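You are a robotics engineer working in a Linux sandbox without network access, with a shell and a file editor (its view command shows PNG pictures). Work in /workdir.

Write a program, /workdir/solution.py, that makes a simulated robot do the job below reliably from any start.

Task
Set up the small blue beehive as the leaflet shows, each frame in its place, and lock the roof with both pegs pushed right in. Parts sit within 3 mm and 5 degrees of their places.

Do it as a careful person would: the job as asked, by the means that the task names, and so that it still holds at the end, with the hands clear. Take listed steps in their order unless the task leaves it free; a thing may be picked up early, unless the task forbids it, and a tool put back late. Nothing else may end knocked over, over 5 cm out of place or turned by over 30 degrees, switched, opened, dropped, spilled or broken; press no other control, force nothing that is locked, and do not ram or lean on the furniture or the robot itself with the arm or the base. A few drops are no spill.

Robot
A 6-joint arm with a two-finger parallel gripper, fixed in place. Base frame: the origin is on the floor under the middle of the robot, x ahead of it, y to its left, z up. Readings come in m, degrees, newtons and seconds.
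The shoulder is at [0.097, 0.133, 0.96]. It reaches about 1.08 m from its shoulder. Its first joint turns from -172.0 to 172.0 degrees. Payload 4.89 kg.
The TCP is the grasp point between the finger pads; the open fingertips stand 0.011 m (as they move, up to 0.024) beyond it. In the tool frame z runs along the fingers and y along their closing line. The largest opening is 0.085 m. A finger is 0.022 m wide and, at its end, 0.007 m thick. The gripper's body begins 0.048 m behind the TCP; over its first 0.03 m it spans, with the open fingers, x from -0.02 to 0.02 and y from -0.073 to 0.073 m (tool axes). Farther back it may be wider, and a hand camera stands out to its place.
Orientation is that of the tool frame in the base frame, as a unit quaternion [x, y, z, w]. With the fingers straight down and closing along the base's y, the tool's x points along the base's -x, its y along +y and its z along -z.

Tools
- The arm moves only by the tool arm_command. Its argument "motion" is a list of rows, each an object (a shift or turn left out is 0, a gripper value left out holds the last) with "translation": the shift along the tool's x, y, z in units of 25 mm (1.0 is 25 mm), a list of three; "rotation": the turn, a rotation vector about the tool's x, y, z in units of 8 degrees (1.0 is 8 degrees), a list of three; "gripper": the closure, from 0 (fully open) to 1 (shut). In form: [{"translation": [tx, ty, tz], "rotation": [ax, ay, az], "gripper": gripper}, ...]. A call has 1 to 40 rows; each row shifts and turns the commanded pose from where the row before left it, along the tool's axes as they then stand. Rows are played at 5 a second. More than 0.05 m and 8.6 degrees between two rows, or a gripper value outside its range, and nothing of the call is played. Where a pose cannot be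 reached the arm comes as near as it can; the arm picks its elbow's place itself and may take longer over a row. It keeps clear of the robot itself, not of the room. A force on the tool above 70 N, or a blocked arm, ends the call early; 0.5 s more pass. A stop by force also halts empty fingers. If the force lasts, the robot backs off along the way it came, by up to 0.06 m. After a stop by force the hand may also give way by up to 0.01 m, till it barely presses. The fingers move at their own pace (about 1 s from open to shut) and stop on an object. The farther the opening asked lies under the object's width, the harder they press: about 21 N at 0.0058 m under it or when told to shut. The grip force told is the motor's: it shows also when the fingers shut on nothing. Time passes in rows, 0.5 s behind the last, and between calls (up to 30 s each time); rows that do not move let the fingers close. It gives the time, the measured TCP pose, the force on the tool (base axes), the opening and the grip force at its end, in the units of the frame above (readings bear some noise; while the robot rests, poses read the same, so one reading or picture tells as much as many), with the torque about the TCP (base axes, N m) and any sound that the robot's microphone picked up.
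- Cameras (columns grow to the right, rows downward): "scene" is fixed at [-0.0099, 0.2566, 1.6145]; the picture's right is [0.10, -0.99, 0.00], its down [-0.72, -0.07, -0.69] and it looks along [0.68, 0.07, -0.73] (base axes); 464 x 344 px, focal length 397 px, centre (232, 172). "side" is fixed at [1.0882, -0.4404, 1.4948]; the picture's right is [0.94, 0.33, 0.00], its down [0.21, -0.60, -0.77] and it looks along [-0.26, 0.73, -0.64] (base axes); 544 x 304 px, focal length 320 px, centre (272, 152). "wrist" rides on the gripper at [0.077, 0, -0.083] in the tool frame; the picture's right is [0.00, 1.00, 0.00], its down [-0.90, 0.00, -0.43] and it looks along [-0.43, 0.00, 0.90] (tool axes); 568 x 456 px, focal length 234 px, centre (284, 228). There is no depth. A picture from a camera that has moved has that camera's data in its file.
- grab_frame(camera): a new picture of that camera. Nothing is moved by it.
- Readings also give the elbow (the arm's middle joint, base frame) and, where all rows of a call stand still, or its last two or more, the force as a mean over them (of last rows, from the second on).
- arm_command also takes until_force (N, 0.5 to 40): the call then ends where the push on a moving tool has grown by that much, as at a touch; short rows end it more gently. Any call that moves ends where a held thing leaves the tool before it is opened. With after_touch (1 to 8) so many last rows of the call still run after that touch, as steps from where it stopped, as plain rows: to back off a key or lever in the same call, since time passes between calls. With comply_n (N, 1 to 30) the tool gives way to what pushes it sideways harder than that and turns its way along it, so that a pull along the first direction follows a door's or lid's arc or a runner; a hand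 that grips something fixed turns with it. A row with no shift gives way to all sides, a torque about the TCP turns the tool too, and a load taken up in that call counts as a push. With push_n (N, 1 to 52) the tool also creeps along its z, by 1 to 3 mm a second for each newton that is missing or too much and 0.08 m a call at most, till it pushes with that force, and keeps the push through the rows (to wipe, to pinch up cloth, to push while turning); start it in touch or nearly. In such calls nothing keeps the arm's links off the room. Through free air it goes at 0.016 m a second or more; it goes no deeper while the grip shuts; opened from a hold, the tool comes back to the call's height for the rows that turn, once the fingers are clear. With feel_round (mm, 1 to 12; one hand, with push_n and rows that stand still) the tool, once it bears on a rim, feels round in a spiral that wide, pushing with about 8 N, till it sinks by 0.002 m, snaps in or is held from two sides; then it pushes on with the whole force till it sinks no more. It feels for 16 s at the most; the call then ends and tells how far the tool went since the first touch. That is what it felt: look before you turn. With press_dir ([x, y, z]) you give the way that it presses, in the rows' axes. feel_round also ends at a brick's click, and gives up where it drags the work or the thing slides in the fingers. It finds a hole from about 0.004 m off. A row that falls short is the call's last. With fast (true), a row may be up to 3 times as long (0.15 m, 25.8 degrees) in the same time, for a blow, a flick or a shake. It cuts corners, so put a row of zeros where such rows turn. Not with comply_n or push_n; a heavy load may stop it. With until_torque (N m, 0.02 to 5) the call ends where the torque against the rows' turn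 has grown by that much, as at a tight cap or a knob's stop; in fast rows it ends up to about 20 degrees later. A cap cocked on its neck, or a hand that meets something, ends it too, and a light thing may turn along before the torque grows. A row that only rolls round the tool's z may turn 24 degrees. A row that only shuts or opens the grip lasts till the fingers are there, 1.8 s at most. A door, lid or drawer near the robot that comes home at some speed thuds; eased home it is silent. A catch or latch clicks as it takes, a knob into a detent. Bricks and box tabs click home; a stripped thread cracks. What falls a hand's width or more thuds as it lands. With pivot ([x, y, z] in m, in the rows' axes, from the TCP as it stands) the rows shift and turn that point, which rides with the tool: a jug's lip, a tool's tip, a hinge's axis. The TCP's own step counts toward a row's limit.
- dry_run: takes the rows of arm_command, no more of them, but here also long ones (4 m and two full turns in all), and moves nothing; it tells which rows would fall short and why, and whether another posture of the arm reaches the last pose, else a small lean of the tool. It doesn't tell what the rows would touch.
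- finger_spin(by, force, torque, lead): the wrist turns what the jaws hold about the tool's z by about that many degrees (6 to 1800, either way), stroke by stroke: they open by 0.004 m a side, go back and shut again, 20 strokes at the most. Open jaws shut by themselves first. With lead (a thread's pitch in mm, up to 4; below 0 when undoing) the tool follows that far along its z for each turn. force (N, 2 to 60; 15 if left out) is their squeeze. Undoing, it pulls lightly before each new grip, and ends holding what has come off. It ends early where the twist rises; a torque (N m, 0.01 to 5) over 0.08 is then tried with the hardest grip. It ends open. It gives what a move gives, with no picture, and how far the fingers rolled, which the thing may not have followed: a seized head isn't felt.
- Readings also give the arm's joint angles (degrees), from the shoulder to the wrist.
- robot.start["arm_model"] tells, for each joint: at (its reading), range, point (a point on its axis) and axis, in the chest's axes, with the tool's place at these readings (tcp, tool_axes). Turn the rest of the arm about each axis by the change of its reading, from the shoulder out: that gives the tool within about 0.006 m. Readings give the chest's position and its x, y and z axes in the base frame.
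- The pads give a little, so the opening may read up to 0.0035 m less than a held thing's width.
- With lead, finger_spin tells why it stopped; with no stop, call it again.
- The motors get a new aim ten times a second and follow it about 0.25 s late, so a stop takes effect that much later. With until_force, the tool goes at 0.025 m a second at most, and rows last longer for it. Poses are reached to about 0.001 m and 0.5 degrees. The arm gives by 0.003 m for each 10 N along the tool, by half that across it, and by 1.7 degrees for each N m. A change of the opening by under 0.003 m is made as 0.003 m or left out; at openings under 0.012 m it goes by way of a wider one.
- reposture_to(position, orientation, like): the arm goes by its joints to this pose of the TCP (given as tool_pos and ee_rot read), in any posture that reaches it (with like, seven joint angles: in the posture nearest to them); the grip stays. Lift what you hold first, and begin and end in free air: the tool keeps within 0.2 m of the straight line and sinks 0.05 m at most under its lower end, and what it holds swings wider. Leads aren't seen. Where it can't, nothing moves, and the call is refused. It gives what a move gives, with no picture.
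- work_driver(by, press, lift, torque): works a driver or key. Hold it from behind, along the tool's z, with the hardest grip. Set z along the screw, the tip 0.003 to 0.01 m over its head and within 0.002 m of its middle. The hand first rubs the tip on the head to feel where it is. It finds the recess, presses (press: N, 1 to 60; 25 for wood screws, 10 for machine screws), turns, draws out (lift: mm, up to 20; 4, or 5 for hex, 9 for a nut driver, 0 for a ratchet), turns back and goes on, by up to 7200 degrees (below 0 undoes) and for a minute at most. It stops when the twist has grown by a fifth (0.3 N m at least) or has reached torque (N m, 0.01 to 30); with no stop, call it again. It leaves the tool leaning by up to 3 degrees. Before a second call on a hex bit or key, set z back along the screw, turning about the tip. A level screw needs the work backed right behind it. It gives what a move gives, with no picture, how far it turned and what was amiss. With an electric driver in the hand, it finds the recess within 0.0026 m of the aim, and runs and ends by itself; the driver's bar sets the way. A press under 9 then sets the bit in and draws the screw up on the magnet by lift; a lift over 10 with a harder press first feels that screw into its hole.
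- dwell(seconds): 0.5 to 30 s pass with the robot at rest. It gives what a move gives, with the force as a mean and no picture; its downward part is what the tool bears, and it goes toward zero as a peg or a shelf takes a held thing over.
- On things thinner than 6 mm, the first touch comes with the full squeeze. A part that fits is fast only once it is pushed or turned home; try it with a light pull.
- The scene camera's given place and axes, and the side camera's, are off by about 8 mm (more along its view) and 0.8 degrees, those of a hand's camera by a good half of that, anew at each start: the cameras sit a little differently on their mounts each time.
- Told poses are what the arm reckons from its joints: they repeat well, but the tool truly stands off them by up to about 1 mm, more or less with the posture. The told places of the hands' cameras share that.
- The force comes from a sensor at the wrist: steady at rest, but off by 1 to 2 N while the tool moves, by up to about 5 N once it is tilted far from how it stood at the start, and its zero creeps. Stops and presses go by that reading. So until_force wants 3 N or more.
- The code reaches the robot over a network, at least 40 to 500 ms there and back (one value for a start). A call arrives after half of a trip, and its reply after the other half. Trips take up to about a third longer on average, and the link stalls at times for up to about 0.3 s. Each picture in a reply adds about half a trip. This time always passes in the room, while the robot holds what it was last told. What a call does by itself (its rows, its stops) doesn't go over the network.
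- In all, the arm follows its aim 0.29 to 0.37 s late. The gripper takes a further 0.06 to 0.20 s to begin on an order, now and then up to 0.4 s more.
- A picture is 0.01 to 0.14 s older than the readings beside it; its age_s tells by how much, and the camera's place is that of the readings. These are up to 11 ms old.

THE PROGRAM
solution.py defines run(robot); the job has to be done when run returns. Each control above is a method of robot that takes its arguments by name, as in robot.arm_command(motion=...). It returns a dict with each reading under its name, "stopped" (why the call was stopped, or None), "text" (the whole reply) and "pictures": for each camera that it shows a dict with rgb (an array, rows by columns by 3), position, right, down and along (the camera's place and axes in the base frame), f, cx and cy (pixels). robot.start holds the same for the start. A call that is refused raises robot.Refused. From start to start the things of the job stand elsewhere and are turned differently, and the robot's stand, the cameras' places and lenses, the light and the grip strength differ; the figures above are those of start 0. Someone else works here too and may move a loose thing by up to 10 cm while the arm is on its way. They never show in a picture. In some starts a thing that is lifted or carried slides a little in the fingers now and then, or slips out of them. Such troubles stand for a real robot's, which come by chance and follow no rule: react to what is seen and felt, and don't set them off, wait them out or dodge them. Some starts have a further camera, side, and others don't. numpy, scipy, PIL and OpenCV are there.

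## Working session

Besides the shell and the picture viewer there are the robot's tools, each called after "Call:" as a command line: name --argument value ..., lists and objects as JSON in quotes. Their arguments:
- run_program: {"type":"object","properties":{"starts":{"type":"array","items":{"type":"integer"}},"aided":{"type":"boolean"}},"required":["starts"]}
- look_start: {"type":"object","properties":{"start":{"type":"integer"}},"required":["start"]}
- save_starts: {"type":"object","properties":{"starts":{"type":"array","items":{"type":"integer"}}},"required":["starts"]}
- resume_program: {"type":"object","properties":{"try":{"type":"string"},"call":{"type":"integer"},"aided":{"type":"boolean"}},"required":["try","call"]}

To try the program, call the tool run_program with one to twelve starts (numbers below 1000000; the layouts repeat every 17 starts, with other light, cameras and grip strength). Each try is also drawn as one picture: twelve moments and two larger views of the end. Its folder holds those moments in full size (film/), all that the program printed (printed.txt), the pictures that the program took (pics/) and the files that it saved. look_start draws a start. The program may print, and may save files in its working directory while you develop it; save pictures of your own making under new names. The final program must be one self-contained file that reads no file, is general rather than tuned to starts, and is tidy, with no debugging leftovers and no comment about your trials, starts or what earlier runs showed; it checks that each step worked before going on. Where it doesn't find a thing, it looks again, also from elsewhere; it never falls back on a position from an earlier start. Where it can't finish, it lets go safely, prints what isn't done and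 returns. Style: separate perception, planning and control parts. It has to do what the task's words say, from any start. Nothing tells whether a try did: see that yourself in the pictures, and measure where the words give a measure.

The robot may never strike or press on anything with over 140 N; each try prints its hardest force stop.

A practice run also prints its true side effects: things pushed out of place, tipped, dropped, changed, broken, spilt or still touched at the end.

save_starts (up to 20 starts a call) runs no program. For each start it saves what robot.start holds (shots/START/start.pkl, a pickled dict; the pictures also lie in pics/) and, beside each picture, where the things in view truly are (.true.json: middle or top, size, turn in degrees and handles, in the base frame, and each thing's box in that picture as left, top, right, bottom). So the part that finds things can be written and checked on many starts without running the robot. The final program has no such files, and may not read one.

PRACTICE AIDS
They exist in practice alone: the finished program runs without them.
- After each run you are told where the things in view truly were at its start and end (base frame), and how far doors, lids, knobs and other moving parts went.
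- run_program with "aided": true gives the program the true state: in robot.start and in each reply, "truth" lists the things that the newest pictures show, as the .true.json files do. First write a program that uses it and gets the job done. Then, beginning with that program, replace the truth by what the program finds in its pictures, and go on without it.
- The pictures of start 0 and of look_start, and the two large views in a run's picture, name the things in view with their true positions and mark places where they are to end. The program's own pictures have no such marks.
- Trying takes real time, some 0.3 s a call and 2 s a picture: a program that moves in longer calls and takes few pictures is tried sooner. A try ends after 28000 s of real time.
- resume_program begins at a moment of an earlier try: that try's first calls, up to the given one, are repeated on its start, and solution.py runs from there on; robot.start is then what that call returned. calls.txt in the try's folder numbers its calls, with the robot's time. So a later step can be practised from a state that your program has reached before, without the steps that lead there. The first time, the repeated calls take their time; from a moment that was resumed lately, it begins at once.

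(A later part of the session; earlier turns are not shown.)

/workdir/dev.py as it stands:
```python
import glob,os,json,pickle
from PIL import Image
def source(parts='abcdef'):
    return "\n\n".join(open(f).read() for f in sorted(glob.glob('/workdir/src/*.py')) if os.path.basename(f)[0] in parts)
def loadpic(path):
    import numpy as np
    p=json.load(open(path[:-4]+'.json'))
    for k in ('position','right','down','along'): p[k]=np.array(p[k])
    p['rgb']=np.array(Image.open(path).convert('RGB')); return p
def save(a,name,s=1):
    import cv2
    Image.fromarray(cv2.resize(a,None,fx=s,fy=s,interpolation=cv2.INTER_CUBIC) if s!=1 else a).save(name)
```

```bash
cd /workdir && ls && wc -l src/*.py && cat build.py && cat dbg.py
```

```text
base_explore.py
build.py
c1.py
cal10.pkl
cap1.py
capture_base.py
d0.py
d1.py
d2.py
d3.py
dbg.py
dev.py
drop0.py
drops
exp1.py
exp2.py
fake.py
g1.py
g2.py
g3.py
h1.pkl
h1.py
k0.py
k1.py
k2.py
k3.py
k4.py
k5.py
k6.py
k7.py
lay.py
lg.sh
m0.py
m1.py
m10.py
m2.py
m3.py
m4.py
m5.py
m6.py
m7.py
m8.py
m9.py
old_b.py
pics
runs
s1.py
shots
solution.py
src
src_014
src_015
start0
t.py
t1.py
t2.py
t3.py
tools.py
v
   290 src/a_geometry.py
   169 src/b_shapes.py
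   312 src/c_vision.py
   211 src/d1_find.py
   166 src/d2_fallen.py
    63 src/d3_hive.py
   199 src/d4_scene.py
    86 src/e_kinematics.py
   152 src/f_clearance.py
   270 src/g_grips.py
   149 src/h_control.py
   479 src/i_job.py
  2546 total
import sys
from dev import source
s=source('abcdefghi')
if len(sys.argv)>1: s+=open('dbg.py').read()+''.join('\n'+x+'\n' for x in sys.argv[2:])
open('solution.py','w').write(s); compile(s,'solution.py','exec')


# ---- development wrapper (not part of the final program)
import pickle, time, traceback
LOG=[]; VIEWS=[]; TRUTH={}
def log(*a): LOG.append(' '.join(str(x) for x in a))
def s6(t):
    d=untwist(t); return '['+' '.join('%.1f'%x for x in np.r_[d[:3]*1000,np.degrees(d[3:])])+']'
class Spy:
    def __init__(self,robot): self.r=robot; self.start=robot.start; self.n=0; self.clock=0; self.last=None
    def __getattr__(self,name):
        def call(**k):
            r=getattr(self.r,name)(**k); self.n+=1; self.last=r; self.clock=r.get('clock',self.clock)
            if name=='arm_command' and (r.get('stopped') or 'sound' in r or 'heard' in r.get('text','')):
                log(f'   #{self.n} stopped={r.get("stopped")} F={np.round(r["force"],1)} M={np.round(r["moment"],2)} w={r["gripper_width"]}',{k:r[k] for k in r if 'sound' in k or 'heard' in k})
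            return r
        return call
def wrap_method(cls,name,before=None,after=None):
    f=getattr(cls,name)
    def g(self,*a,**k):
        c=before(self,*a,**k) if before else None
        r=f(self,*a,**k)
        if after: after(self,c,r,*a,**k)
        return r
    setattr(cls,name,g)
LASTFIT=[]
_fit=fit
def fit(*a,**k):
    r=_fit(*a,**k)
    if isinstance(r,Fit): LASTFIT.append(r)
    return r
def fits_text():
    t=' '.join(f'{f.support:.2f}/{f.count}' for f in LASTFIT[:9]); LASTFIT.clear(); return t
def _look(self,c,v):
    v.number=len(VIEWS)
    things=[(t.kind,t.at) for t in JOB.scene.things]
    VIEWS.append(dict(pic=self.robot.last['pictures']['wrist'],tool=v.tool,opening=v.opening,mount=self.mount,truth=self.robot.last.get('truth'),things=things,call=self.robot.n,tag=''))
wrap_method(Arm,'look',after=_look)
def _pre(self,thing,*a,**k): LASTFIT.clear(); return thing.at
def _vn(v): return [x.number for x in v] if isinstance(v,list) else v.number
for _n in ('track','track_held','track_placed','refit'):
    wrap_method(Scene,_n,_pre,lambda self,c,r,thing,v,*a,_n=_n: log(f'   {_n} {thing.kind} v{_vn(v)} {r if not isinstance(r,np.ndarray) else "firm" if r is a[0] else "SLID "+s6(inverse(a[0])@r)} d={s6(inverse(c)@thing.at)}',fits_text()))
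wrap_method(Scene,'gone',_pre,lambda self,c,r,thing,v: log(f'   gone {thing.kind} v{v.number}',fits_text()) if r else None)
wrap_method(Scene,'add_parts',lambda self,*a: list(self.things),lambda self,c,r,*a: log('   found',[(t.kind,s6(inverse(self.bench)@t.at)) for t in self.things if t not in c],'missing',self.missing()))
wrap_method(Scene,'stray',after=lambda self,c,r,kind,v,m: log(f'   stray {kind} v{_vn(v)} near',(apply(inverse(self.bench),m)[:2]*1000).round(),r and f'{(apply(inverse(self.bench),r.middle)*1000).round()} tilt {np.degrees(np.arccos(min(1,r.at[2,2]))):.0f}'))
wrap_method(Arm,'feel',after=lambda self,c,r,end,*a,**k: log(f'   #{self.robot.n} feel {r} left={s6(inverse(self.at)@end)} F={self.force.round(1)} M={self.moment.round(2)}') if not r or a[0]!=8 else None)
wrap_method(Arm,'follow',after=lambda self,c,r,legs,*a: log(f'   #{self.robot.n} follow {r} left={s6(inverse(self.at)@legs[-1].along(1))}') if not r or VERBOSE else None)
wrap_method(Arm,'trim',after=lambda self,c,r,end,axis: log(f'   #{self.robot.n} trim left={s6(inverse(self.at)@end)}'))
wrap_method(Arm,'shut',after=lambda self,c,r: log(f'   #{self.robot.n} shut {self.opening*1000:.1f}'))
wrap_method(Job,'carry_out',before=lambda self,step: log(f'== {step.name} #{self.mover.arm.robot.n} t={self.mover.arm.robot.clock:.0f}'))
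wrap_method(Job,'lock',before=lambda self: log(f'== lock #{self.mover.arm.robot.n} t={self.mover.arm.robot.clock:.0f}'))
wrap_method(Handling,'plan',after=lambda self,c,r,part,step: log('   plan',r and f'{r[1].name} z{r[1].place[2,2]:.1f} cost {r[0].cost:.1f} w{r[0].grip.width*1000:.0f} open{r[0].opening*1000:.0f} at {s6(inverse(self.scene.bench)@part.at)}'))
wrap_method(Fitter,'let_go',before=lambda self,step: self.mover.held,after=lambda self,c,r,step: log(f'   let_go {r is not None} off={s6(inverse(self.scene.parts(step.site)[0].at@step.place)@c.at)}'))
wrap_method(Fitter,'slide_in',after=lambda self,c,r,step,*n: log(f'   slide_in {step.kind} {n} FAILED') if not r else None)
wrap_method(Fitter,'push_home',after=lambda self,c,r,step: log(f'   push {r}'))
wrap_method(Fitter,'empty_hand',before=lambda self: log(f'   recover held={self.mover.held.kind} holds={self.mover.holds()} part',(apply(inverse(self.scene.bench),self.mover.held.middle)*1000).round()) if self.mover.held else None)
_print=print
def print(*a):
    log('!!',*a); _print(*a)
VERBOSE=False
def run(robot):
    global JOB
    JOB=Job(Spy(robot)); t=time.time()
    try: JOB.run()
    except Exception: print(traceback.format_exc()[-900:])
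    _print('real %.0fs cpu %.0fs'%(time.time()-t,time.process_time()))
    open('log.txt','w').write('\n'.join(LOG)+'\n')
    pickle.dump(dict(views=VIEWS,hive=JOB.scene.bench,mount=JOB.mover.arm.mount),open('views.pkl','wb'))
```

```bash
cd /workdir && cat src/h_control.py && cat src/i_job.py
```

```text
# ======================================================================================
# Control
# ======================================================================================

ROW_SHIFT, ROW_TURN, MOST_ROWS = 0.025, 8.0, 40
AIM_SLACK = freedom(0.7, 0.35)
STILL = {"translation": [0.0, 0.0, 0.0]}
TALLEST = 125 * MM


class Mishap(Exception):
    """Something went otherwise than planned, and may be tried again."""


class DeadEnd(Exception):
    """The job cannot be finished."""


class Arm:
    """The arm and its gripper. Rows count from the pose last asked for, the aim, which the tool stands a little off."""

    def __init__(self, robot, bracket):
        self.robot = robot
        self.bracket = bracket
        self.mount = np.eye(4)
        self.aim = tool_pose(robot.start)
        self.note(robot.start)

    def note(self, reply):
        self.at = tool_pose(reply)
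        self.opening = reply["gripper_width"]
        self.force = np.array(reply["force"], float)
        self.moment = np.array(reply["moment"], float)
        self.stopped = reply.get("stopped")

    def play(self, poses, **options):
        """Runs through the poses, a row for each, and comes to rest. Tells whether nothing stopped it."""
        path = [self.aim, *poses]
        steps = [untwist(inverse(a) @ b) for a, b in zip(path, poses)]
        rows = [{"translation": (step[:3] / ROW_SHIFT).tolist(), "rotation": (np.degrees(step[3:]) / ROW_TURN).tolist()}
                for step in steps] + [STILL] * 2
        for first in range(0, len(rows), MOST_ROWS):
            self.note(self.robot.arm_command(motion=rows[first:first + MOST_ROWS], **options))
            if self.stopped:
                break
        self.aim = poses[-1]
        if self.stopped:
            self.aim = min((blend(a, b, share) for a, b in zip(path, poses) for share in np.linspace(0, 1, 6)),
                           key=lambda tool: gap(tool, self.at)[0])
        self.aim = self.at @ twist(np.clip(untwist(inverse(self.at) @ self.aim), -AIM_SLACK, AIM_SLACK))
        return not self.stopped

    def follow(self, legs, laden=False):
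        """Follows a route, easing in and out of each leg. Tells whether it got to the end."""
        step, turn_step = (0.02, 4.0) if laden else (0.03, 5.2)
        poses = []
        for leg in legs:
            shares = np.linspace(0, 1, int(max(leg.length / step, leg.angle / turn_step)) + 3)[1:]
            poses += [leg.along(share * share * (3 - 2 * share)) for share in shares]
        if not self.play(poses):
            return False
        distance, angle = gap(self.at, poses[-1])
        return distance < 4 * MM and angle < 2

    def feel(self, end, force, step=2 * MM):
        """Goes straight to a pose in short rows, unless the push on the tool grows by the force on the way."""
        return self.play(line(self.aim, end).poses(step, 1.0)[1:], until_force=force)

    def trim(self, end, axis):
        """Poses are reached to a millimetre only: asks for neighbouring ones until the tool is true along an axis."""
        for _ in range(3):
            miss = (end - self.at)[:3, 3]
            if abs(miss @ axis) > 0.38 * MM:
                most = np.argmax(miss * axis * np.sign(miss @ axis))
                self.play([pose(MM * np.sign(miss[most]) * np.eye(3)[most]) @ self.aim])

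    def open(self, width):
        closure = float(np.clip(1 - width / WIDEST, 0, 1))
        self.note(self.robot.arm_command(motion=[{"gripper": closure}]))

    def shut(self):
        self.open(0.0)

    def look(self):
        view = View(self.robot.grab_frame(camera="wrist")["pictures"]["wrist"])
        self.at = view.told @ inverse(self.bracket)
        view.camera, view.tool, view.opening = view.told @ self.mount, self.at, self.opening
        return view


class Mover:
    """Moves the hand, and the part that it holds, by free ways among the things that are known."""

    def __init__(self, arm, planner, scene):
        self.arm, self.planner, self.scene = arm, planner, scene
        self.held, self.width = None, 0.0

    def load(self):
        return Load(self.arm.opening) if self.held is None else Load(self.width, self.held.shape, self.held.local)

    def holds(self):
        return self.held is not None and self.arm.opening > self.width - 5 * MM

    def check_hold(self):
        if self.held is not None and not self.holds():
            raise Mishap(f"the {self.held.kind} slipped out")

    def follow(self, legs):
        arrived = self.arm.follow(legs, self.held is not None)
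        self.check_hold()
        if not arrived:
            raise Mishap("the arm did not get through")

    def feel(self, tool, force, step):
        """Goes straight towards a pose until something is touched. Tells how far the tool is still from it."""
        self.arm.feel(tool, force, step)
        self.check_hold()
        return gap(self.arm.at, tool)[0]

    def travel(self, tool, unseen=()):
        """Goes to a pose by a free way, if possible high over the table. Tells whether there was a way."""
        bodies = [*self.scene.bodies(self.held), *unseen]
        for beneath in ([self.scene.blanket(TALLEST)], [])[self.held is not None:]:
            legs = self.planner.route(self.arm.at, tool, self.load(), bodies, beneath)
            if legs is not None:
                self.follow(legs)
                return True
        return False

    def visit(self, point, distance, heading=0, lean=-15, height=TALLEST, shows=None):
        """A view of a point, taken from above everything of this height; None if there is no place for it."""
        unseen = [self.scene.blanket(height)]
        for tool in self.planner.viewpoints(point, distance, yaw_of(self.scene.bench) + 90 + heading, lean):
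            if (self.planner.free(tool, self.load(), self.scene.bodies(self.held) + unseen) > 15 * MM
                    and (shows is None or shows((tool @ self.planner.bracket)[:3, 3])) and self.travel(tool, unseen)):
                return self.arm.look()
        return None

    def back_off(self):
        """Draws the empty hand back from what it is at."""
        start = self.planner.standoff(self.arm.at, self.load(), self.scene.bodies())
        self.follow([line(self.arm.at, self.arm.at @ shift(z=-STANDOFF / 2) if start is None else start)])

    def release(self):
        """Opens the fingers a little. Gives the part that they held."""
        part, self.held = self.held, None
        part.attach(None)
        self.arm.open(self.width + 4 * MM)
        return part
# ======================================================================================
# The job: looking for things
# ======================================================================================

HIVE_SIGHTS = [((0, 0, 116), 0.2, 0, -15), ((0, 0, 116), 0.2, -60, 5), ((0, 0, 116), 0.2, -130, -10),
               ((0, -40, 90), 0.25, 0, 25), ((0, 0, 116), 0.2, 60, 5), ((0, 0, 116), 0.2, 130, -10)]
SURVEY = [(-350, 70, 60), (-200, 70, 60), (-330, -120, 0), (-120, -120, 0), (80, -120, 0), (260, -120, 0),
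          (420, -100, 0), (350, 70, 60), (200, 90, 60)]
SEARCH = [(x, y, 50) for x in span(440, 220) for y in (-140, 90)]
ROUND_SIGHTS = [((0, 0), 0), ((-60, 40), 70), ((60, 40), -70), ((0, -80), 0), ((0, 70), 150)]
HIGHEST = 205 * MM


class Scout:
    """Takes the hand camera round to find things, and keeps the scene up to date."""

    def __init__(self, mover, start):
        self.mover, self.start = mover, start
        self.arm, self.planner, self.scene = mover.arm, mover.planner, mover.scene

    def room_views(self):
        """Pictures of the room: those of the start first, then new ones from high up all round the robot."""
        top = tool_pose(self.start)
        for name, picture in self.start["pictures"].items():
            yield View(picture, top, self.start["gripper_width"]) if name == "wrist" else View(picture)
        below = [([box((-2000, 2000), (-2000, 2000), (-500, -30))], pose(top[:3, 3]))]
        for bearing in (0, 40, -40, 80, -80):
            point = self.planner.arm.foot * (1, 1, 0) + apply(turn(Z, bearing), (0.5, 0, top[2, 3] + 0.1))
            legs = self.planner.route(self.arm.at, hand_pose(point, bearing), self.mover.load(), [], below)
            if legs is not None:
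                self.mover.follow(legs)
                yield self.arm.look()

    def find_hive(self):
        """Finds the hive, and with it the hand camera's true place. Gives the views taken of it."""
        for room in self.room_views():
            for rough in spot_hive(room, self.start["tool_pos"][2]):
                away = rough[:3, 1] @ (rough[:3, 3] - self.planner.arm.foot) > 0
                self.scene.begin(rough @ turn(Z, 0 if away else 180))
                view = self.mover.visit(apply(rough, (0, 0, 116 * MM)), 0.36, lean=-10, height=HIGHEST)
                found = view and sight_hive(view, self.scene.bench)
                if not found or not found.good(0.6):
                    continue
                self.scene.begin(found.at)
                views = [view, *filter(None, (self.mover.visit(apply(found.at, MM * np.array(point)), *sight)
                                              for point, *sight in HIVE_SIGHTS))]
                found, mount = calibrate(views, found.at)
                if found.good(0.6):
                    self.scene.begin(found.at)
                    self.arm.mount = mount
                    return views
        raise DeadEnd("the hive was not found")

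    def survey(self):
        """Finds the hive, looks over the whole board and takes stock of the parts."""
        views = self.find_hive()
        views += filter(None, (self.mover.visit(apply(self.scene.bench, MM * np.array(spot)), 0.29) for spot in SURVEY))
        self.scene.add_board(views)
        self.scene.add_parts(views)
        for kind in self.scene.missing():
            self.search(kind, self.scene.hive.middle)
        self.scene.add_stands(views)

    def inspect(self, point):
        """Close views of a point from three sides."""
        return list(filter(None, (self.mover.visit(point, 0.21, heading, lean, 50 * MM)
                                  for heading, lean in ((0, 20), (70, 5), (-70, 5)))))

    def view_side(self, at, marks, least):
        """A view of marks on the side of a part that faces along its -y, if there is one so square on."""
        marks, bodies, ahead = apply(at, marks), self.scene.occluders(), at[:3, 1]

        def shows(eye):
            return np.mean((unit(marks - eye) @ ahead) * ~hidden(eye, marks, bodies)) > least

        heading = np.degrees(np.arctan2(ahead[1], ahead[0])) - yaw_of(self.scene.bench) - 90
        return self.mover.visit(marks.mean(0), 0.27, heading, 20, shows=shows)

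    def confirm(self, part, views=()):
        """Looks closely at a loose part and fits it anew. If it is not there, it is forgotten."""
        views = [*views, *self.inspect(part.middle)]
        if part.kind == "gate":
            face = part.shape.points[part.shape.points[:, 1] < -3 * MM]
            sides = (self.view_side(part.at @ turn(Z, angle), face, least)
                     for least, angle in itertools.product((0.6, 0.4), (0, 180)))
            views += itertools.islice(filter(None, sides), 1)
        if not self.scene.refit(part, views):
            self.scene.things.remove(part)

    def look_round(self, point, turned):
        """Looks at a point from all round, and takes note of the parts that have left it or come there."""
        point = apply(self.scene.bench, (*apply(inverse(self.scene.bench), point)[:2], 50 * MM))
        views = list(filter(None, (self.mover.visit(point + self.scene.bench[:3, :2] @ offset * MM, 0.29,
                                                    heading + turned, height=HIGHEST)
                                   for offset, heading in ROUND_SIGHTS)))
        for part in self.scene.loose():
            if any(self.scene.gone(part, view) for view in views[:1]) and self.scene.track(part, views) is False:
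                self.scene.things.remove(part)
        for kind in self.scene.missing() if len(views) > 2 else ():
            part = self.scene.stray(kind, views, point)
            if part is not None:
                self.scene.things.append(part)
                self.confirm(part, views)

    def search(self, kind, near, turns=(0,)):
        """Looks for the missing parts of a kind round a point, then all over the table, the nearest spots first."""
        spots = sorted(apply(self.scene.bench, MM * np.array(SEARCH)), key=lambda spot: np.linalg.norm(spot - near))
        for turned, spot in itertools.product(turns, [near, *spots]):
            if kind in self.scene.missing():
                self.look_round(spot, turned)

    def lose(self, part):
        """Forgets where a part is, and looks for it again."""
        if part in self.scene.things:
            self.scene.things.remove(part)
        self.search(part.kind, part.middle)

    def examine(self, part):
        """Makes sure of where a loose part is, and looks for it if it is not there."""
        self.confirm(part)
        self.search(part.kind, part.middle)

    def view_front(self, at, least):
        """A view of the side of the roof that is its front if it has this pose."""
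        return self.view_side(at, ROOF_FRONT.points[::3], least)

    def orient_roof(self, roof):
        """Finds out which long side of the roof is its front, from the holes and the number on it."""
        for least, angle in itertools.product((0.55, 0.4, 0.25), (0, 180)):
            view = self.view_front(roof.at @ turn(Z, angle), least)
            if view is None:
                continue
            if not self.scene.track(roof, [view]):
                self.examine(roof)
                raise Mishap("the roof is not where it was")
            found = check(ROOF_FRONT, [view], roof.at @ turn(Z, angle), self.scene.occluders(roof))
            if found.count >= 30 and not 0.3 < found.support < 0.5:
                roof.at = roof.at @ turn(Z, angle if found.support > 0.4 else angle + 180)
                return

    def track_site(self, step, views):
        """Fits the thing that takes a step's part, and the thing that this sits on."""
        site = self.scene.parts(step.site)[0]
        for thing in (site.base, site) if step.site != "board" else ():
            if thing is not None:
                self.scene.track(thing, views)

    def check_hive(self):
        """Takes close views of the hive and fits it anew, also if it has been pushed aside. Gives the views."""
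        hive = self.scene.hive
        views = self.inspect(apply(hive.at, HIVE.top))
        if self.scene.track(hive, views) is False:
            moved = settle(HIVE, views, hive.at, 100, 30, RESTING, self.scene.occluders(hive))
            if moved.good(0.65, 200):
                hive.at = moved.at
        return views

    def sits(self, part, step, views):
        """Whether the views show a part in its place; None if it is out of sight. Raises LookupError if it is gone."""
< truncated lines 309-324 >
...s, checking each move by sight and by touch."""

    def __init__(self, mover, scout):
        self.mover, self.scout = mover, scout
        self.arm, self.planner, self.scene = mover.arm, mover.planner, mover.scene
        self.handling = Handling(self.planner, self.scene)
        self.gripped, self.origin, self.trail = None, None, []

    def review(self, part):
        """Looks at a part and what lies round it. Whatever has left its place is looked for again."""
        view = self.arm.look()
        lost = [part] if self.scene.track(part, [view]) is False else [
            thing for thing in self.scene.loose()
            if thing is not part and np.linalg.norm(thing.middle - part.middle) < 0.2 and self.scene.gone(thing, view)]
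        if lost:
            self.mover.back_off()
            self.scout.lose(lost[0])
            raise Mishap(f"the {lost[0].kind} is not where it was")

    def come_to(self, part, step):
        """Brings the open hand before a part. Gives the way to take it and the step that the grip is for."""
        for _ in range(3):
            plan = self.handling.plan(part, step)
            if plan is None:
                break
            transfer, target = plan
            planned = part.at = part.at @ transfer.symmetry
            before = self.planner.standoff(planned @ transfer.tool, Load(transfer.opening), self.scene.bodies(part))
            if not self.mover.travel(before):
                self.handling.failed.append(planned @ transfer.tool)
                continue
            self.arm.open(transfer.opening)
            self.review(part)
            if part.kind == "cork":
                part.at = min((part.at @ turn(Z, angle) for angle in span(30, 1)), key=lambda at: gap(at, planned)[1])
            distance, angle = gap(planned @ transfer.tool, part.at @ transfer.tool)
            if distance < 4 * MM and angle < 5:
                self.mover.follow([line(self.arm.at, part.at @ inverse(planned) @ self.arm.at)])
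                return transfer, target
        self.handling.failed.append(pose(part.middle))
        self.scout.examine(part)
        raise Mishap(f"the hand cannot get at the {part.kind}")

    def close_in(self, part, transfer):
        """Puts the fingers round a part and shuts them. Tells what went wrong, if anything."""
        for _ in range(2):
            aim = part.at @ transfer.tool
            if self.mover.feel(aim, 5, 4 * MM) > 2.5 * MM:
                return f"the fingers met something at the {part.kind}"
            self.review(part)
            if gap(aim, part.at @ transfer.tool)[0] > 3 * MM:
                return f"the {part.kind} is not quite where it was"
            if gap(self.arm.at, part.at @ transfer.tool)[0] < 1.2 * MM:
                break
        self.arm.shut()
        if not -5 * MM < self.arm.opening - transfer.grip.width < 2.5 * MM:
            self.arm.open(transfer.opening)
            return f"the grip on the {part.kind} failed"
        return None

    def take(self, part, step):
        """Takes a part and lifts it a little. Gives the step that the grip is for."""
        transfer, target = self.come_to(part, step)
        trouble = self.close_in(part, transfer)
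        if trouble:
            self.handling.failed.append(part.at @ transfer.tool)
            self.mover.back_off()
            self.scout.examine(part)
            raise Mishap(trouble)
        off = untwist(inverse(part.at @ transfer.tool) @ self.arm.at) * (1, 0, 1, 0, 1, 0)
        self.origin, self.trail = part.at, []
        self.mover.held, self.mover.width = part, transfer.grip.width
        part.base, part.local = self.arm, inverse(transfer.grip.tool @ twist(off))
        self.gripped = part.local
        self.mover.feel(shift(z=12 * MM) @ self.arm.at, 14, 3 * MM)
        return target

    def tool_for(self, step, local):
        """Where the tool is when the held part has this pose in the step's site."""
        return self.scene.site(step) @ local @ inverse(self.mover.held.local)

    def line_up(self, step, stop):
        """Holds the part at a stop before its place, by what the camera sees of both."""
        for _ in range(3):
            aim = self.tool_for(step, stop)
            if gap(self.arm.aim, aim)[0] > 1 * MM and self.mover.feel(aim, 8, 5 * MM) > 3 * MM:
                raise Mishap(f"the {step.kind} met something on its way")
            view = self.arm.look()
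            self.gripped = self.scene.track_held(self.mover.held, view, self.gripped)
            self.scout.track_site(step, [view])
            if gap(aim, self.tool_for(step, stop))[0] < 2 * MM:
                break

    def slide_in(self, step, ahead, aside, twisted):
        """One go at moving the part from the last stop into its place, nudged by so many millimetres off the true
        line. It goes on until it is felt to arrive, or as far as the fingers can. Tells whether it got there."""
        part, side = self.mover.held, self.arm.at[:3, 1]
        way = self.scene.site(step)[:3, :3] @ step.way
        early = self.handling.release_gap(self.tool_for(step, step.place), self.mover.width, way,
                                          self.scene.bodies(part))
        if early is None:
            early = self.handling.release_gap(self.tool_for(step, step.place), self.mover.width, way,
                                              self.scene.bodies(part), -0.7 * MM)
        if early is None:
            raise Mishap(f"the {step.kind} has shifted too far in the fingers")
        middle = pose(part.middle)
        nudge = (pose(MM * (ahead * np.cross(side, way) + aside * side)) @ middle
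                 @ turn(way, np.degrees(twisted * 1.5 * MM / max(part.shape.radius, 0.05))) @ inverse(middle))
        self.mover.feel(nudge @ self.tool_for(step, step.stops[-1]), 8, 3 * MM)
        self.mover.feel(nudge @ self.tool_for(step, step.before(early or -6 * MM)), 6 if step.site == "roof" else 4,
                        1.5 * MM)
        short = (self.tool_for(step, step.before(early)) - self.arm.at)[:3, 3] @ way
        if short > (6 * MM if step.site == "board" else 2.2 * MM):
            self.mover.follow([line(self.arm.at, self.tool_for(step, step.stops[-1]))])
            return False
        if early:
            self.arm.trim(self.tool_for(step, step.before(early)), side)
        return True

    def put_in(self, step):
        """Brings the held part into its place, as far as the fingers can go with it."""
        if not self.mover.travel(self.tool_for(step, step.stops[0])):
            raise Mishap(f"there is no way for the {step.kind}")
        for stop in step.stops:
            self.line_up(step, stop)
            self.trail.append(self.arm.at)
        for number, nudge in enumerate(NUDGES):
            if number:
                self.line_up(step, step.stops[-1])
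            if self.slide_in(step, *nudge):
                return
        raise Mishap(f"the {step.kind} does not go in")

    def let_go(self, step):
        """Lets go of the part where the step has brought it, and draws back. Gives the part if it sits in its place."""
        part, site = self.mover.release(), self.scene.parts(step.site)[0]
        part.at = site.at @ step.rest
        self.mover.back_off()
        views = [self.arm.look()]
        if step.site == "board":
            if not self.scene.track(part, views):
                self.scout.examine(part)
            return None
        part.attach(site)
        if part.kind == "roof":
            views += filter(None, [self.scout.view_front(part.at, 0.4)])
        self.scout.track_site(step, views)
        if not self.scout.sits(part, step, views):
            views += self.scout.inspect(apply(part.at, part.shape.top))
            self.scout.track_site(step, views)
            if not self.scout.sits(part, step, views):
                part.attach(None)
                self.scout.examine(part)
                raise Mishap(f"the {part.kind} does not sit right")
        if part.kind == "roof" and check(ROOF_FRONT, views, part.at).support < 0.3:
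            part.attach(None)
            part.at = part.at @ turn(Z, 180)
            raise Mishap("the roof is on back to front")
        return part

    def put_back(self):
        """Sets the held part down: on a free stretch of the board, or where it was taken from."""
        part, bodies = self.mover.held, self.scene.bodies(self.mover.held)
        while self.trail:
            self.mover.feel(self.trail.pop(), 15, 5 * MM)
        back = [set_down(part.kind, inverse(self.scene.parts("board")[0].at) @ self.origin)]
        spots = [(self.handling.placing(inverse(part.local), self.mover.width, spot, bodies), spot)
                 for spot in self.handling.spots(part)]
        spots = [spot for _, spot in sorted((pair for pair in spots if pair[0] is not None), key=lambda pair: pair[0])]
        for spot in back + spots if self.origin[2, 2] > 0.999 and part.kind != "gate" else spots + back:
            if self.mover.travel(self.tool_for(spot, spot.stops[0])):
                self.put_in(spot)
                self.let_go(spot)
                return

    def empty_hand(self):
        """After a mishap: puts back what is still held, and looks for what has slipped out."""
        try:
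            if self.mover.holds():
                self.put_back()
        except Mishap as mishap:
            print(f"while putting it back: {mishap}")
        if self.mover.holds():
            self.arm.feel(shift(z=-self.arm.at[2, 3] + self.scene.bench[2, 3]) @ self.arm.at, 4, 4 * MM)
        if self.mover.held is not None:
            part = self.mover.release()
            self.scene.things.remove(part)
            self.mover.back_off()
            self.scout.lose(part)

    def push_home(self, step):
        """Pushes a peg right in with the shut fingers. Tells whether it was felt to be in."""
        def tool(distance):
            return self.scene.parts("roof")[0].at @ step.before(distance) @ PEG_PUSH.tool

        self.arm.shut()
        if not self.mover.travel(tool(25 * MM)):
            raise Mishap("there is no way to the peg")
        self.scout.track_site(step, [self.arm.look()])
        self.mover.feel(tool(-3 * MM), 4, 1.5 * MM)
        short = (tool(0) - self.arm.at)[:3, 3] @ self.scene.parts("roof")[0].at[:3, 1]
        self.mover.follow([line(self.arm.at, tool(25 * MM))])
        return short < 1.5 * MM


# ======================================================================================
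# The job: the leaflet's steps in their order
# ======================================================================================

MOST_MISHAPS, MOST_GOES = 7, 14


class Job:
    def __init__(self, robot):
        planner, self.scene = Planner(robot.start), Scene()
        self.mover = Mover(Arm(robot, planner.bracket), planner, self.scene)
        self.scout = Scout(self.mover, robot.start)
        self.fitter = Fitter(self.mover, self.scout)
        self.steps = leaflet()
        self.goes, self.mishaps = collections.Counter(), collections.Counter()

    def choose(self, step):
        """The loose part for a step. Of two alike, it is the one that has given less trouble, else the nearer one."""
        self.scout.search(step.kind, self.scene.hive.middle, (35, -35))
        if step.kind in self.scene.missing():
            raise DeadEnd(f"the {step.kind} was not found")
        return min((part for part in self.scene.loose() if part.kind == step.kind),
                   key=lambda part: self.fitter.handling.failures(pose(part.middle), 60 * MM, 181)
                   + np.linalg.norm(part.middle - self.scene.hive.middle))

    def found_in_place(self, step):
        """A loose part that has come to sit in the step's place already, or None."""
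        site = self.scene.parts(step.site)[0]
        for part in self.scene.loose():
            if part.kind == step.kind and step.met_by(inverse(site.at) @ part.at):
                part.attach(site)
                return part
        return None

    def recheck(self, steps, views):
        """Makes sure that the parts of these steps still sit in their places. Those that do not are to be done again."""
        for step in steps:
            if self.scout.sits(step.part, step, views) is False:
                part, step.part = step.part, None
                part.attach(None)
                self.scout.examine(part)
                step.part = self.found_in_place(step)
        if not all(step.part for step in steps):
            raise Mishap("an earlier part has left its place")

    def carry_out(self, step):
        """One go at a step. Before the crown board or the roof covers other parts, those are checked once more."""
        covered = {"crown board": self.steps[:6], "roof": self.steps[6:9]}.get(step.kind)
        if covered:
            self.recheck(covered, self.scout.check_hive())
        elif self.mishaps[step] > 1 and step.site == "hive":
            self.scout.check_hive()
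        part = self.choose(step)
        if part.kind == "roof":
            self.scout.orient_roof(part)
        step.part = self.found_in_place(step)
        if step.part is None:
            target = self.fitter.take(part, step)
            self.fitter.put_in(target)
            step.part = self.fitter.let_go(target)

    def lock(self):
        """Pushes both pegs right in, and looks at the finished hive once more."""
        for step in self.steps[-2:]:
            if not any(self.fitter.push_home(step) for _ in range(3)):
                raise Mishap(f"{step.name}: it does not go right in")
        roof = self.scene.parts("roof")[0]
        views = list(filter(None, [self.mover.visit(apply(roof.at, (0, -75 * MM, 0)), 0.25, 0, 25)]))
        self.scout.track_site(self.steps[-1], views)
        self.recheck(self.steps[-2:], views)

    def work(self):
        self.scout.survey()
        while True:
            step = next((step for step in self.steps if step.part is None), None)
            self.goes[step] += 1
            if self.goes[step] > MOST_GOES or self.mishaps[step] > MOST_MISHAPS:
                raise DeadEnd("too many tries")
            try:
                if step is None:
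                    return self.lock()
                self.carry_out(step)
            except Mishap as mishap:
                print(f"{step.name if step else 'locking'}: {mishap}")
                self.mishaps[step] += 1
                self.fitter.empty_hand()

    def run(self):
        try:
            self.work()
            print("the hive is set up and locked")
        except (DeadEnd, Mishap) as trouble:
            undone = [step.name for step in self.steps if step.part is None] or ["pegs pushed right in"]
            print(f"gave up ({trouble}); not done: {', '.join(undone)}")
        if self.scene.hive is not None:
            self.mover.visit(self.scene.hive.middle, 0.4, lean=10)


def run(robot):
    Job(robot).run()
```

Call:
run_program --starts '[20,26,27]' --aided true

```text
start 20: the program ran to its end; ended at 334 s after 136 calls; force stops 0; side effects: none; picture: runs/017_start20/film.png
truly, at the start (base frame, m): red-marked honey frame middle [0.36, 0.552, 0.806], turned -45.0 degrees; pale wax frame middle [0.457, 0.455, 0.806], turned -45.0 degrees; pale wax frame middle [0.327, 0.585, 0.806], turned -45.0 degrees; red-marked honey frame middle [0.425, 0.487, 0.806], turned -45.0 degrees; frame feeder middle [0.392, 0.52, 0.806], turned -45.0 degrees; entrance gate middle [0.677, -0.006, 0.778], turned -45.0 degrees; crown board middle [0.272, 0.392, 0.766], turned -45.0 degrees; queen cage middle [0.692, -0.125, 0.779], turned -104.0 degrees; cork bung middle [0.584, 0.01, 0.763], turned 77.0 degrees; hive roof middle [0.842, 0.156, 0.811], turned 88.0 degrees; roof peg middle [0.535, 0.142, 0.76], turned 29.0 degrees; roof peg middle [0.579, 0.063, 0.76], turned -45.0 degrees; hive body middle [0.554, 0.292,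 0.81], turned -45.0 degrees; hive board middle [0.527, 0.265, 0.791], turned -45.0 degrees
truly, at the end (base frame, m): red-marked honey frame middle [0.591, 0.279, 0.819], turned -45.0 degrees; pale wax frame middle [0.54, 0.329, 0.819], turned -45.0 degrees; pale wax frame middle [0.325, 0.589, 0.806], turned -48.0 degrees; red-marked honey frame middle [0.516, 0.355, 0.819], turned -45.0 degrees; frame feeder middle [0.392, 0.52, 0.806], turned -45.0 degrees; entrance gate middle [0.515, 0.254, 0.79], turned -45.0 degrees; crown board middle [0.272, 0.392, 0.766], turned -45.0 degrees; queen cage middle [0.692, -0.125, 0.779], turned -104.0 degrees; cork bung middle [0.584, 0.01, 0.763], turned 77.0 degrees; hive roof middle [0.842, 0.156, 0.811], turned 88.0 degrees; roof peg middle [0.535, 0.142, 0.76], turned 29.0 degrees; roof peg middle [0.579, 0.063, 0.76], turned -45.0 degrees; hive body middle [0.554, 0.293, 0.81], turned -45.0 degrees; hive board middle [0.527, 0.265, 0.791], turned -45.0 degrees
wax frame in slot 3: the wax frame slipped out
gave up (the wax frame was not found); not done: wax frame in slot 3, feeder in slot 5, crown board on the hive, cork in the round hole, queen cage in the slot, roof on the hive, left peg in, right peg in
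real 292s cpu 74s

start 26: the program ran to its end; ended at 395 s after 184 calls; force stops 0; side effects: none; picture: runs/017_start26/film.png
truly, at the start (base frame, m): red-marked honey frame middle [0.501, 0.694, 0.806], turned -45.0 degrees; pale wax frame middle [0.599, 0.596, 0.806], turned -45.0 degrees; pale wax frame middle [0.469, 0.726, 0.806], turned -45.0 degrees; red-marked honey frame middle [0.566, 0.629, 0.806], turned -45.0 degrees; frame feeder middle [0.534, 0.661, 0.806], turned -45.0 degrees; entrance gate middle [0.819, 0.136, 0.778], turned -45.0 degrees; crown board middle [0.414, 0.534, 0.766], turned -45.0 degrees; queen cage middle [0.867, 0.026, 0.779], turned -17.0 degrees; cork bung middle [0.748, 0.132, 0.763], turned -1.0 degrees; hive roof middle [0.991, 0.277, 0.811], turned 8.0 degrees; roof peg middle [0.663, 0.256, 0.76], turned 83.0 degrees; roof peg middle [0.757, 0.259, 0.76], turned 138.0 degrees
truly, at the end (base frame, m): red-marked honey frame middle [0.731, 0.421, 0.819], turned -45.0 degrees; pale wax frame middle [0.681, 0.471, 0.819], turned -45.0 degrees; pale wax frame middle [0.706, 0.446, 0.819], turned -45.0 degrees; red-marked honey frame middle [0.655, 0.496, 0.819], turned -45.0 degrees; frame feeder middle [0.758, 0.395, 0.819], turned -45.0 degrees; entrance gate middle [0.656, 0.395, 0.79], turned -44.0 degrees; crown board middle [0.499, 0.503, 0.818], turned -42.0 degrees; queen cage middle [0.867, 0.026, 0.779], turned -17.0 degrees; cork bung middle [0.748, 0.132, 0.763], turned -1.0 degrees; hive roof middle [0.991, 0.277, 0.811], turned 8.0 degrees; roof peg middle [0.663, 0.256, 0.76], turned 83.0 degrees; roof peg middle [0.757, 0.259, 0.76], turned 138.0 degrees; hive body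 middle [0.695, 0.434, 0.81], turned -45.0 degrees; hive board middle [0.668, 0.407, 0.791], turned -45.0 degrees
crown board on the hive: the crown board slipped out
gave up (the crown board was not found); not done: crown board on the hive, cork in the round hole, queen cage in the slot, roof on the hive, left peg in, right peg in
real 347s cpu 66s

start 27: the program ran to its end; ended at 872 s after 432 calls; force stops 0; side effects: none; picture: runs/017_start27/film.png
truly, at the start (base frame, m): red-marked honey frame middle [0.289, 0.623, 0.806], turned -45.0 degrees; pale wax frame middle [0.387, 0.525, 0.806], turned -45.0 degrees; pale wax frame middle [0.257, 0.655, 0.806], turned -45.0 degrees; red-marked honey frame middle [0.354, 0.558, 0.806], turned -45.0 degrees; frame feeder middle [0.322, 0.59, 0.806], turned -45.0 degrees; entrance gate middle [0.607, 0.065, 0.778], turned -45.0 degrees; crown board middle [0.202, 0.463, 0.766], turned -45.0 degrees; queen cage middle [0.719, 0.015, 0.779], turned -131.0 degrees; cork bung middle [0.617, 0.139, 0.763], turned -95.0 degrees; hive roof middle [0.752, 0.218, 0.811], turned -62.0 degrees; roof peg middle [0.459, 0.2, 0.76], turned -137.0 degrees; roof peg middle [0.552, 0.187, 0.76], turned 144.0 degrees
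truly, at the end (base frame, m): red-marked honey frame middle [0.521, 0.35, 0.819], turned -45.0 degrees; pale wax frame middle [0.47, 0.401, 0.819], turned -45.0 degrees; pale wax frame middle [0.495, 0.375, 0.819], turned -45.0 degrees; red-marked honey frame middle [0.444, 0.427, 0.819], turned -45.0 degrees; frame feeder middle [0.546, 0.324, 0.819], turned -45.0 degrees; entrance gate middle [0.444, 0.324, 0.79], turned -45.0 degrees; crown board middle [0.497, 0.375, 0.877], turned -45.0 degrees; queen cage middle [0.483, 0.388, 0.861], turned -45.0 degrees; cork bung middle [0.547, 0.325, 0.876], turned -52.0 degrees; hive roof middle [0.497, 0.376, 0.886], turned -45.0 degrees; roof peg middle [0.404, 0.36, 0.837], turned -45.0 degrees; roof peg middle [0.48, 0.283, 0.837], turned -45.0 degrees; hive body middle [0.483, 0.363, 0.81], turned -45.0 degrees; hive board middle [0.456, 0.336, 0.791], turned -45.0 degrees
feeder in slot 5: the feeder does not go in
the hive is set up and locked
real 806s cpu 63s
```

```bash
cd /workdir && tail -n 45 runs/017_start20/log.txt | cut -c1-220; echo ------; tail -n 40 runs/017_start26/log.txt | cut -c1-220
```

```text
   track hive v[34] True d=[-0.2 0.1 0.2 -0.0 0.0 0.0] 0.86/521
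   #95 stopped=stopped in row 20: the force on the tool changed by as much as was asked; the commanded pose now lies on the row's line, as far along as the tool got F=[-0.2 -0.4  0.7] M=[ 0.04 -0.02  0.03] w=0.022 {}
   #95 feel False left=[0.9 0.1 5.8 -0.0 -0.1 0.1] F=[-0.2 -0.4  0.7] M=[ 0.04 -0.02  0.03]
   track hive v[35] True d=[-0.1 0.1 0.1 -0.0 -0.0 0.0] 0.96/541
   track_placed honey frame v[35] True d=[0.0 -0.3 0.3 -0.1 0.0 0.1] 1.00/154
   let_go True off=[0.0 -0.3 0.3 -0.1 0.0 0.1]
== wax frame in slot 2 #98 t=224
   plan wax frame in slot 2 z1.0 cost 0.6 w22 open36 at [-183.2 29.5 97.3 -0.0 0.0 0.1]
   track wax frame v[36] True d=[0.2 -0.1 -0.0 -0.0 0.0 0.2] 0.86/109
   #103 feel True left=[0.5 0.7 -0.6 -0.1 0.1 -0.2] F=[-0.5 -0.2  0.2] M=[ 0.02 -0.07  0.02]
   track wax frame v[37] True d=[0.1 0.7 -0.3 -0.0 -0.0 -0.1] 0.99/102
   #105 shut 22.0
   #106 feel True left=[0.5 1.1 -0.5 0.0 0.0 0.0] F=[-0.5 -0.4 -0.5] M=[ 0.04 -0.07 -0.01]
   track_held wax frame v38 firm d=[0.1 -0.5 -0.1 -0.2 0.0 0.0] 0.92/87 0.92/86 0.92/86 0.92/86
   track hive v[38] True d=[0.0 -0.1 -0.4 0.0 0.0 0.0] 0.93/560
   track_held wax frame v39 firm d=[-0.1 0.0 -0.0 -0.1 -0.0 -0.0] 0.92/87 0.92/87 0.92/87 0.85/86
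   track hive v[39] True d=[0.1 -0.0 -0.1 0.0 0.0 -0.0] 0.94/478
   #112 stopped=stopped in row 9: the force on the tool changed by as much as was asked; the commanded pose now lies on the row's line, as far along as the tool got F=[-1.  -0.8  1.5] M=[ 0.11 -0.15  0.02] w=0.022 {}
   #112 feel False left=[1.0 1.0 14.7 -0.1 0.2 0.2] F=[-1.  -0.8  1.5] M=[ 0.11 -0.15  0.02]
   slide_in wax frame (0, 0, 0) FAILED
   track_held wax frame v40 firm d=[-0.0 0.0 0.0 0.0 -0.0 0.0] 0.92/87 0.92/87 0.92/87 0.92/87
   track hive v[40] True d=[0.1 0.2 -0.1 -0.0 0.0 0.1] 0.93/494
   #116 stopped=stopped in row 8: the force on the tool changed by as much as was asked; the commanded pose now lies on the row's line, as far along as the tool got F=[-0.9 -0.6  0.7] M=[ 0.07 -0.13  0.01] w=0.022 {}
   #116 feel False left=[0.9 0.6 14.9 -0.1 0.1 0.1] F=[-0.9 -0.6  0.7] M=[ 0.07 -0.13  0.01]
   slide_in wax frame (0, 0, 0) FAILED
   track_held wax frame v41 firm d=[0.0 -0.0 0.0 0.0 0.0 0.0] 0.92/87 0.92/87 0.92/87 0.92/87
   track hive v[41] True d=[-0.0 0.0 -0.1 0.0 0.0 0.0] 0.91/496
   #120 feel True left=[0.3 0.0 0.8 -0.2 0.1 0.1] F=[-0.7 -0.7  0.3] M=[ 0.09 -0.11  0.02]
   #120 trim left=[-0.7 0.0 0.8 -0.2 0.1 0.1]
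   track hive v[42] True d=[-0.1 -0.2 0.3 0.0 -0.0 -0.0] 0.91/543
   track_placed wax frame v[42] True d=[0.3 -0.5 0.2 0.2 0.1 0.1] 0.99/96
   let_go True off=[0.3 -0.5 0.2 0.2 0.1 0.1]
== wax frame in slot 3 #123 t=275
   plan wax frame in slot 3 z1.0 cost 0.6 w22 open36 at [-366.7 29.6 97.7 -0.0 0.0 0.0]
   track wax frame v[43] True d=[-0.1 0.0 -0.1 -0.0 -0.0 -0.1] 1.00/109
   #128 feel True left=[-0.1 0.6 0.0 0.1 0.1 0.2] F=[-0.8 -0.4  0.3] M=[ 0.06 -0.11  0.04]
   track wax frame v[44] True d=[0.1 -0.2 -0.3 -0.0 0.0 -0.1] 0.93/109
   #130 shut 22.0
   #131 feel True left=[-0.6 0.3 -0.5 0.0 0.0 0.0] F=[-0.6 -0.4 -0.7] M=[ 0.06 -0.1   0.01]
   #132 stopped=stopped in row 5: the held thing left the tool; the commanded pose is now the measured one F=[-0.2 -0.2 -0.7] M=[ 0.03 -0.03  0.02] w=0.0 {}
   #132 follow False left=[29.4 -365.5 -33.2 0.1 -0.0 0.1]
!! wax frame in slot 3: the wax frame slipped out
   recover held=wax frame holds=False part [-366.   28.  140.]
== wax frame in slot 3 #134 t=299
!! gave up (the wax frame was not found); not done: wax frame in slot 3, feeder in slot 5, crown board on the hive, cork in the round hole, queen cage in the slot, roof on the hive, left peg in, right peg in
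------
   track_held feeder v51 SLID [0.5 0.8 -4.0 -1.1 -0.2 0.3] d=[0.5 0.8 -4.0 -1.1 -0.2 0.3] 0.54/93 0.62/97 0.71/98 0.47/80 0.62/97 0.64/97 0.58/106
   track hive v[51] True d=[0.0 0.0 0.4 0.0 -0.0 -0.1] 0.86/608
   track_held feeder v52 firm d=[0.1 0.1 -0.0 -0.1 -0.0 -0.0] 0.74/98 0.79/97 0.78/98 0.48/92 0.79/97 0.78/98 0.77/98
   track hive v[52] True d=[0.0 -0.1 0.2 -0.0 0.0 0.1] 0.85/666
   track_held feeder v53 SLID [0.5 -0.8 4.5 0.3 -0.0 -0.0] d=[0.4 -0.9 4.5 0.4 -0.0 0.0] 0.80/81 0.98/82 0.80/80 0.61/80
   track hive v[53] True d=[-0.2 -0.3 -0.2 -0.0 -0.0 0.0] 0.86/575
   track_held feeder v54 firm d=[0.1 -0.0 0.0 0.0 0.0 -0.0] 0.93/86
   track hive v[54] True d=[-0.0 0.1 -0.0 -0.0 0.0 -0.0] 0.89/555
   #156 feel True left=[-0.7 0.0 1.0 -0.1 0.3 -0.3] F=[ 0.2 -0.2  0.2] M=[0.05 0.02 0.02]
   #156 trim left=[-0.7 0.0 1.0 -0.1 0.3 -0.3]
   track hive v[55] True d=[0.3 -0.1 -0.0 0.0 -0.0 0.0] 0.87/724
   track_placed feeder v[55] True d=[-0.3 -0.1 -0.2 -0.2 -0.1 0.2] 0.98/96
   let_go True off=[-0.3 -0.1 -0.2 -0.2 -0.1 0.2]
== crown board on the hive #159 t=303
   track hive v[56, 57, 58] True d=[-0.3 0.7 -0.2 0.0 -0.0 -0.0] 0.89/1823
   track_placed gate v[56, 57, 58] True d=[0.0 -2.5 -5.8 -5.7 0.1 2.0] 0.82/191 0.95/120 0.94/120 0.93/121 0.93/145
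   track_placed honey frame v[56, 57, 58] True d=[-0.3 -0.4 0.2 0.1 -0.2 -0.2] 0.97/495
   track_placed honey frame v[56, 57, 58] True d=[0.0 -0.5 0.2 0.1 0.6 -0.0] 0.77/703 0.85/627 0.85/627 0.85/627 0.35/707
   track_placed wax frame v[56, 57, 58] True d=[-0.1 -1.1 0.1 0.5 0.6 -0.1] 0.72/536 0.72/437 0.76/458 0.67/531 0.51/546
   track_placed wax frame v[56, 57, 58] True d=[-0.2 -1.2 0.1 0.8 -0.1 -0.2] 0.86/415 0.84/404 0.87/416 0.85/404 0.48/447
   track_placed feeder v[56, 57, 58] True d=[0.1 -1.1 0.0 0.5 -0.1 0.1] 0.90/275 0.69/334 0.79/286 0.54/362 0.48/295
   plan crown board on the hive z1.0 cost 0.0 w20 open34 at [-270.2 -144.8 0.2 0.0 0.0 -0.1]
   track crown board v[59] True d=[-0.2 -0.5 -0.1 0.0 -0.0 0.1] 0.93/350
   #170 feel True left=[0.1 0.3 -0.4 -0.1 0.1 0.1] F=[ 0.5 -0.8  0.9] M=[0.1  0.08 0.  ]
   track crown board v[60] True d=[0.1 0.1 -0.2 0.0 -0.0 -0.0] 0.81/296
   #172 shut 20.0
   #173 feel True left=[0.9 0.1 -0.8 0.0 0.0 0.0] F=[ 0.5 -0.4 -1.2] M=[ 0.04  0.1  -0.01]
   #174 stopped=stopped in row 14: the held thing left the tool; the commanded pose is now the measured one F=[-0.2 -0.7 -0.7] M=[ 0.09 -0.02  0.  ] w=0.0 {}
   #174 follow False left=[-75.6 -177.2 -49.4 0.3 -0.1 0.1]
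!! crown board on the hive: the crown board slipped out
   recover held=crown board holds=False part [-177.  -76.  146.]
== crown board on the hive #176 t=341
   track hive v[61, 62, 63] True d=[-0.0 -0.1 -0.0 0.0 0.0 0.1] 0.89/1830
   track_placed gate v[61, 62, 63] True d=[-1.2 -1.3 13.7 -2.1 2.1 0.9] 0.76/190 0.86/142 0.85/142 0.83/143 0.89/142
   track_placed honey frame v[61, 62, 63] True d=[-0.0 -0.1 0.2 -0.1 0.1 -0.0] 0.97/494
   track_placed honey frame v[61, 62, 63] True d=[-0.0 0.1 0.0 0.0 -0.0 -0.1] 0.78/704 0.83/627 0.83/627 0.83/627 0.38/688
   track_placed wax frame v[61, 62, 63] True d=[-0.1 0.2 0.1 -0.2 -0.2 0.0] 0.72/536 0.80/449 0.80/441 0.65/532 0.48/532
   track_placed wax frame v[61, 62, 63] True d=[-0.0 0.2 0.1 -0.1 -0.1 -0.0] 0.83/415 0.82/415 0.83/415 0.83/415 0.49/450
   track_placed feeder v[61, 62, 63] True d=[-0.1 0.1 0.1 0.1 -0.0 0.1] 0.92/272
!! gave up (the crown board was not found); not done: crown board on the hive, cork in the round hole, queen cage in the slot, roof on the hive, left peg in, right peg in
```

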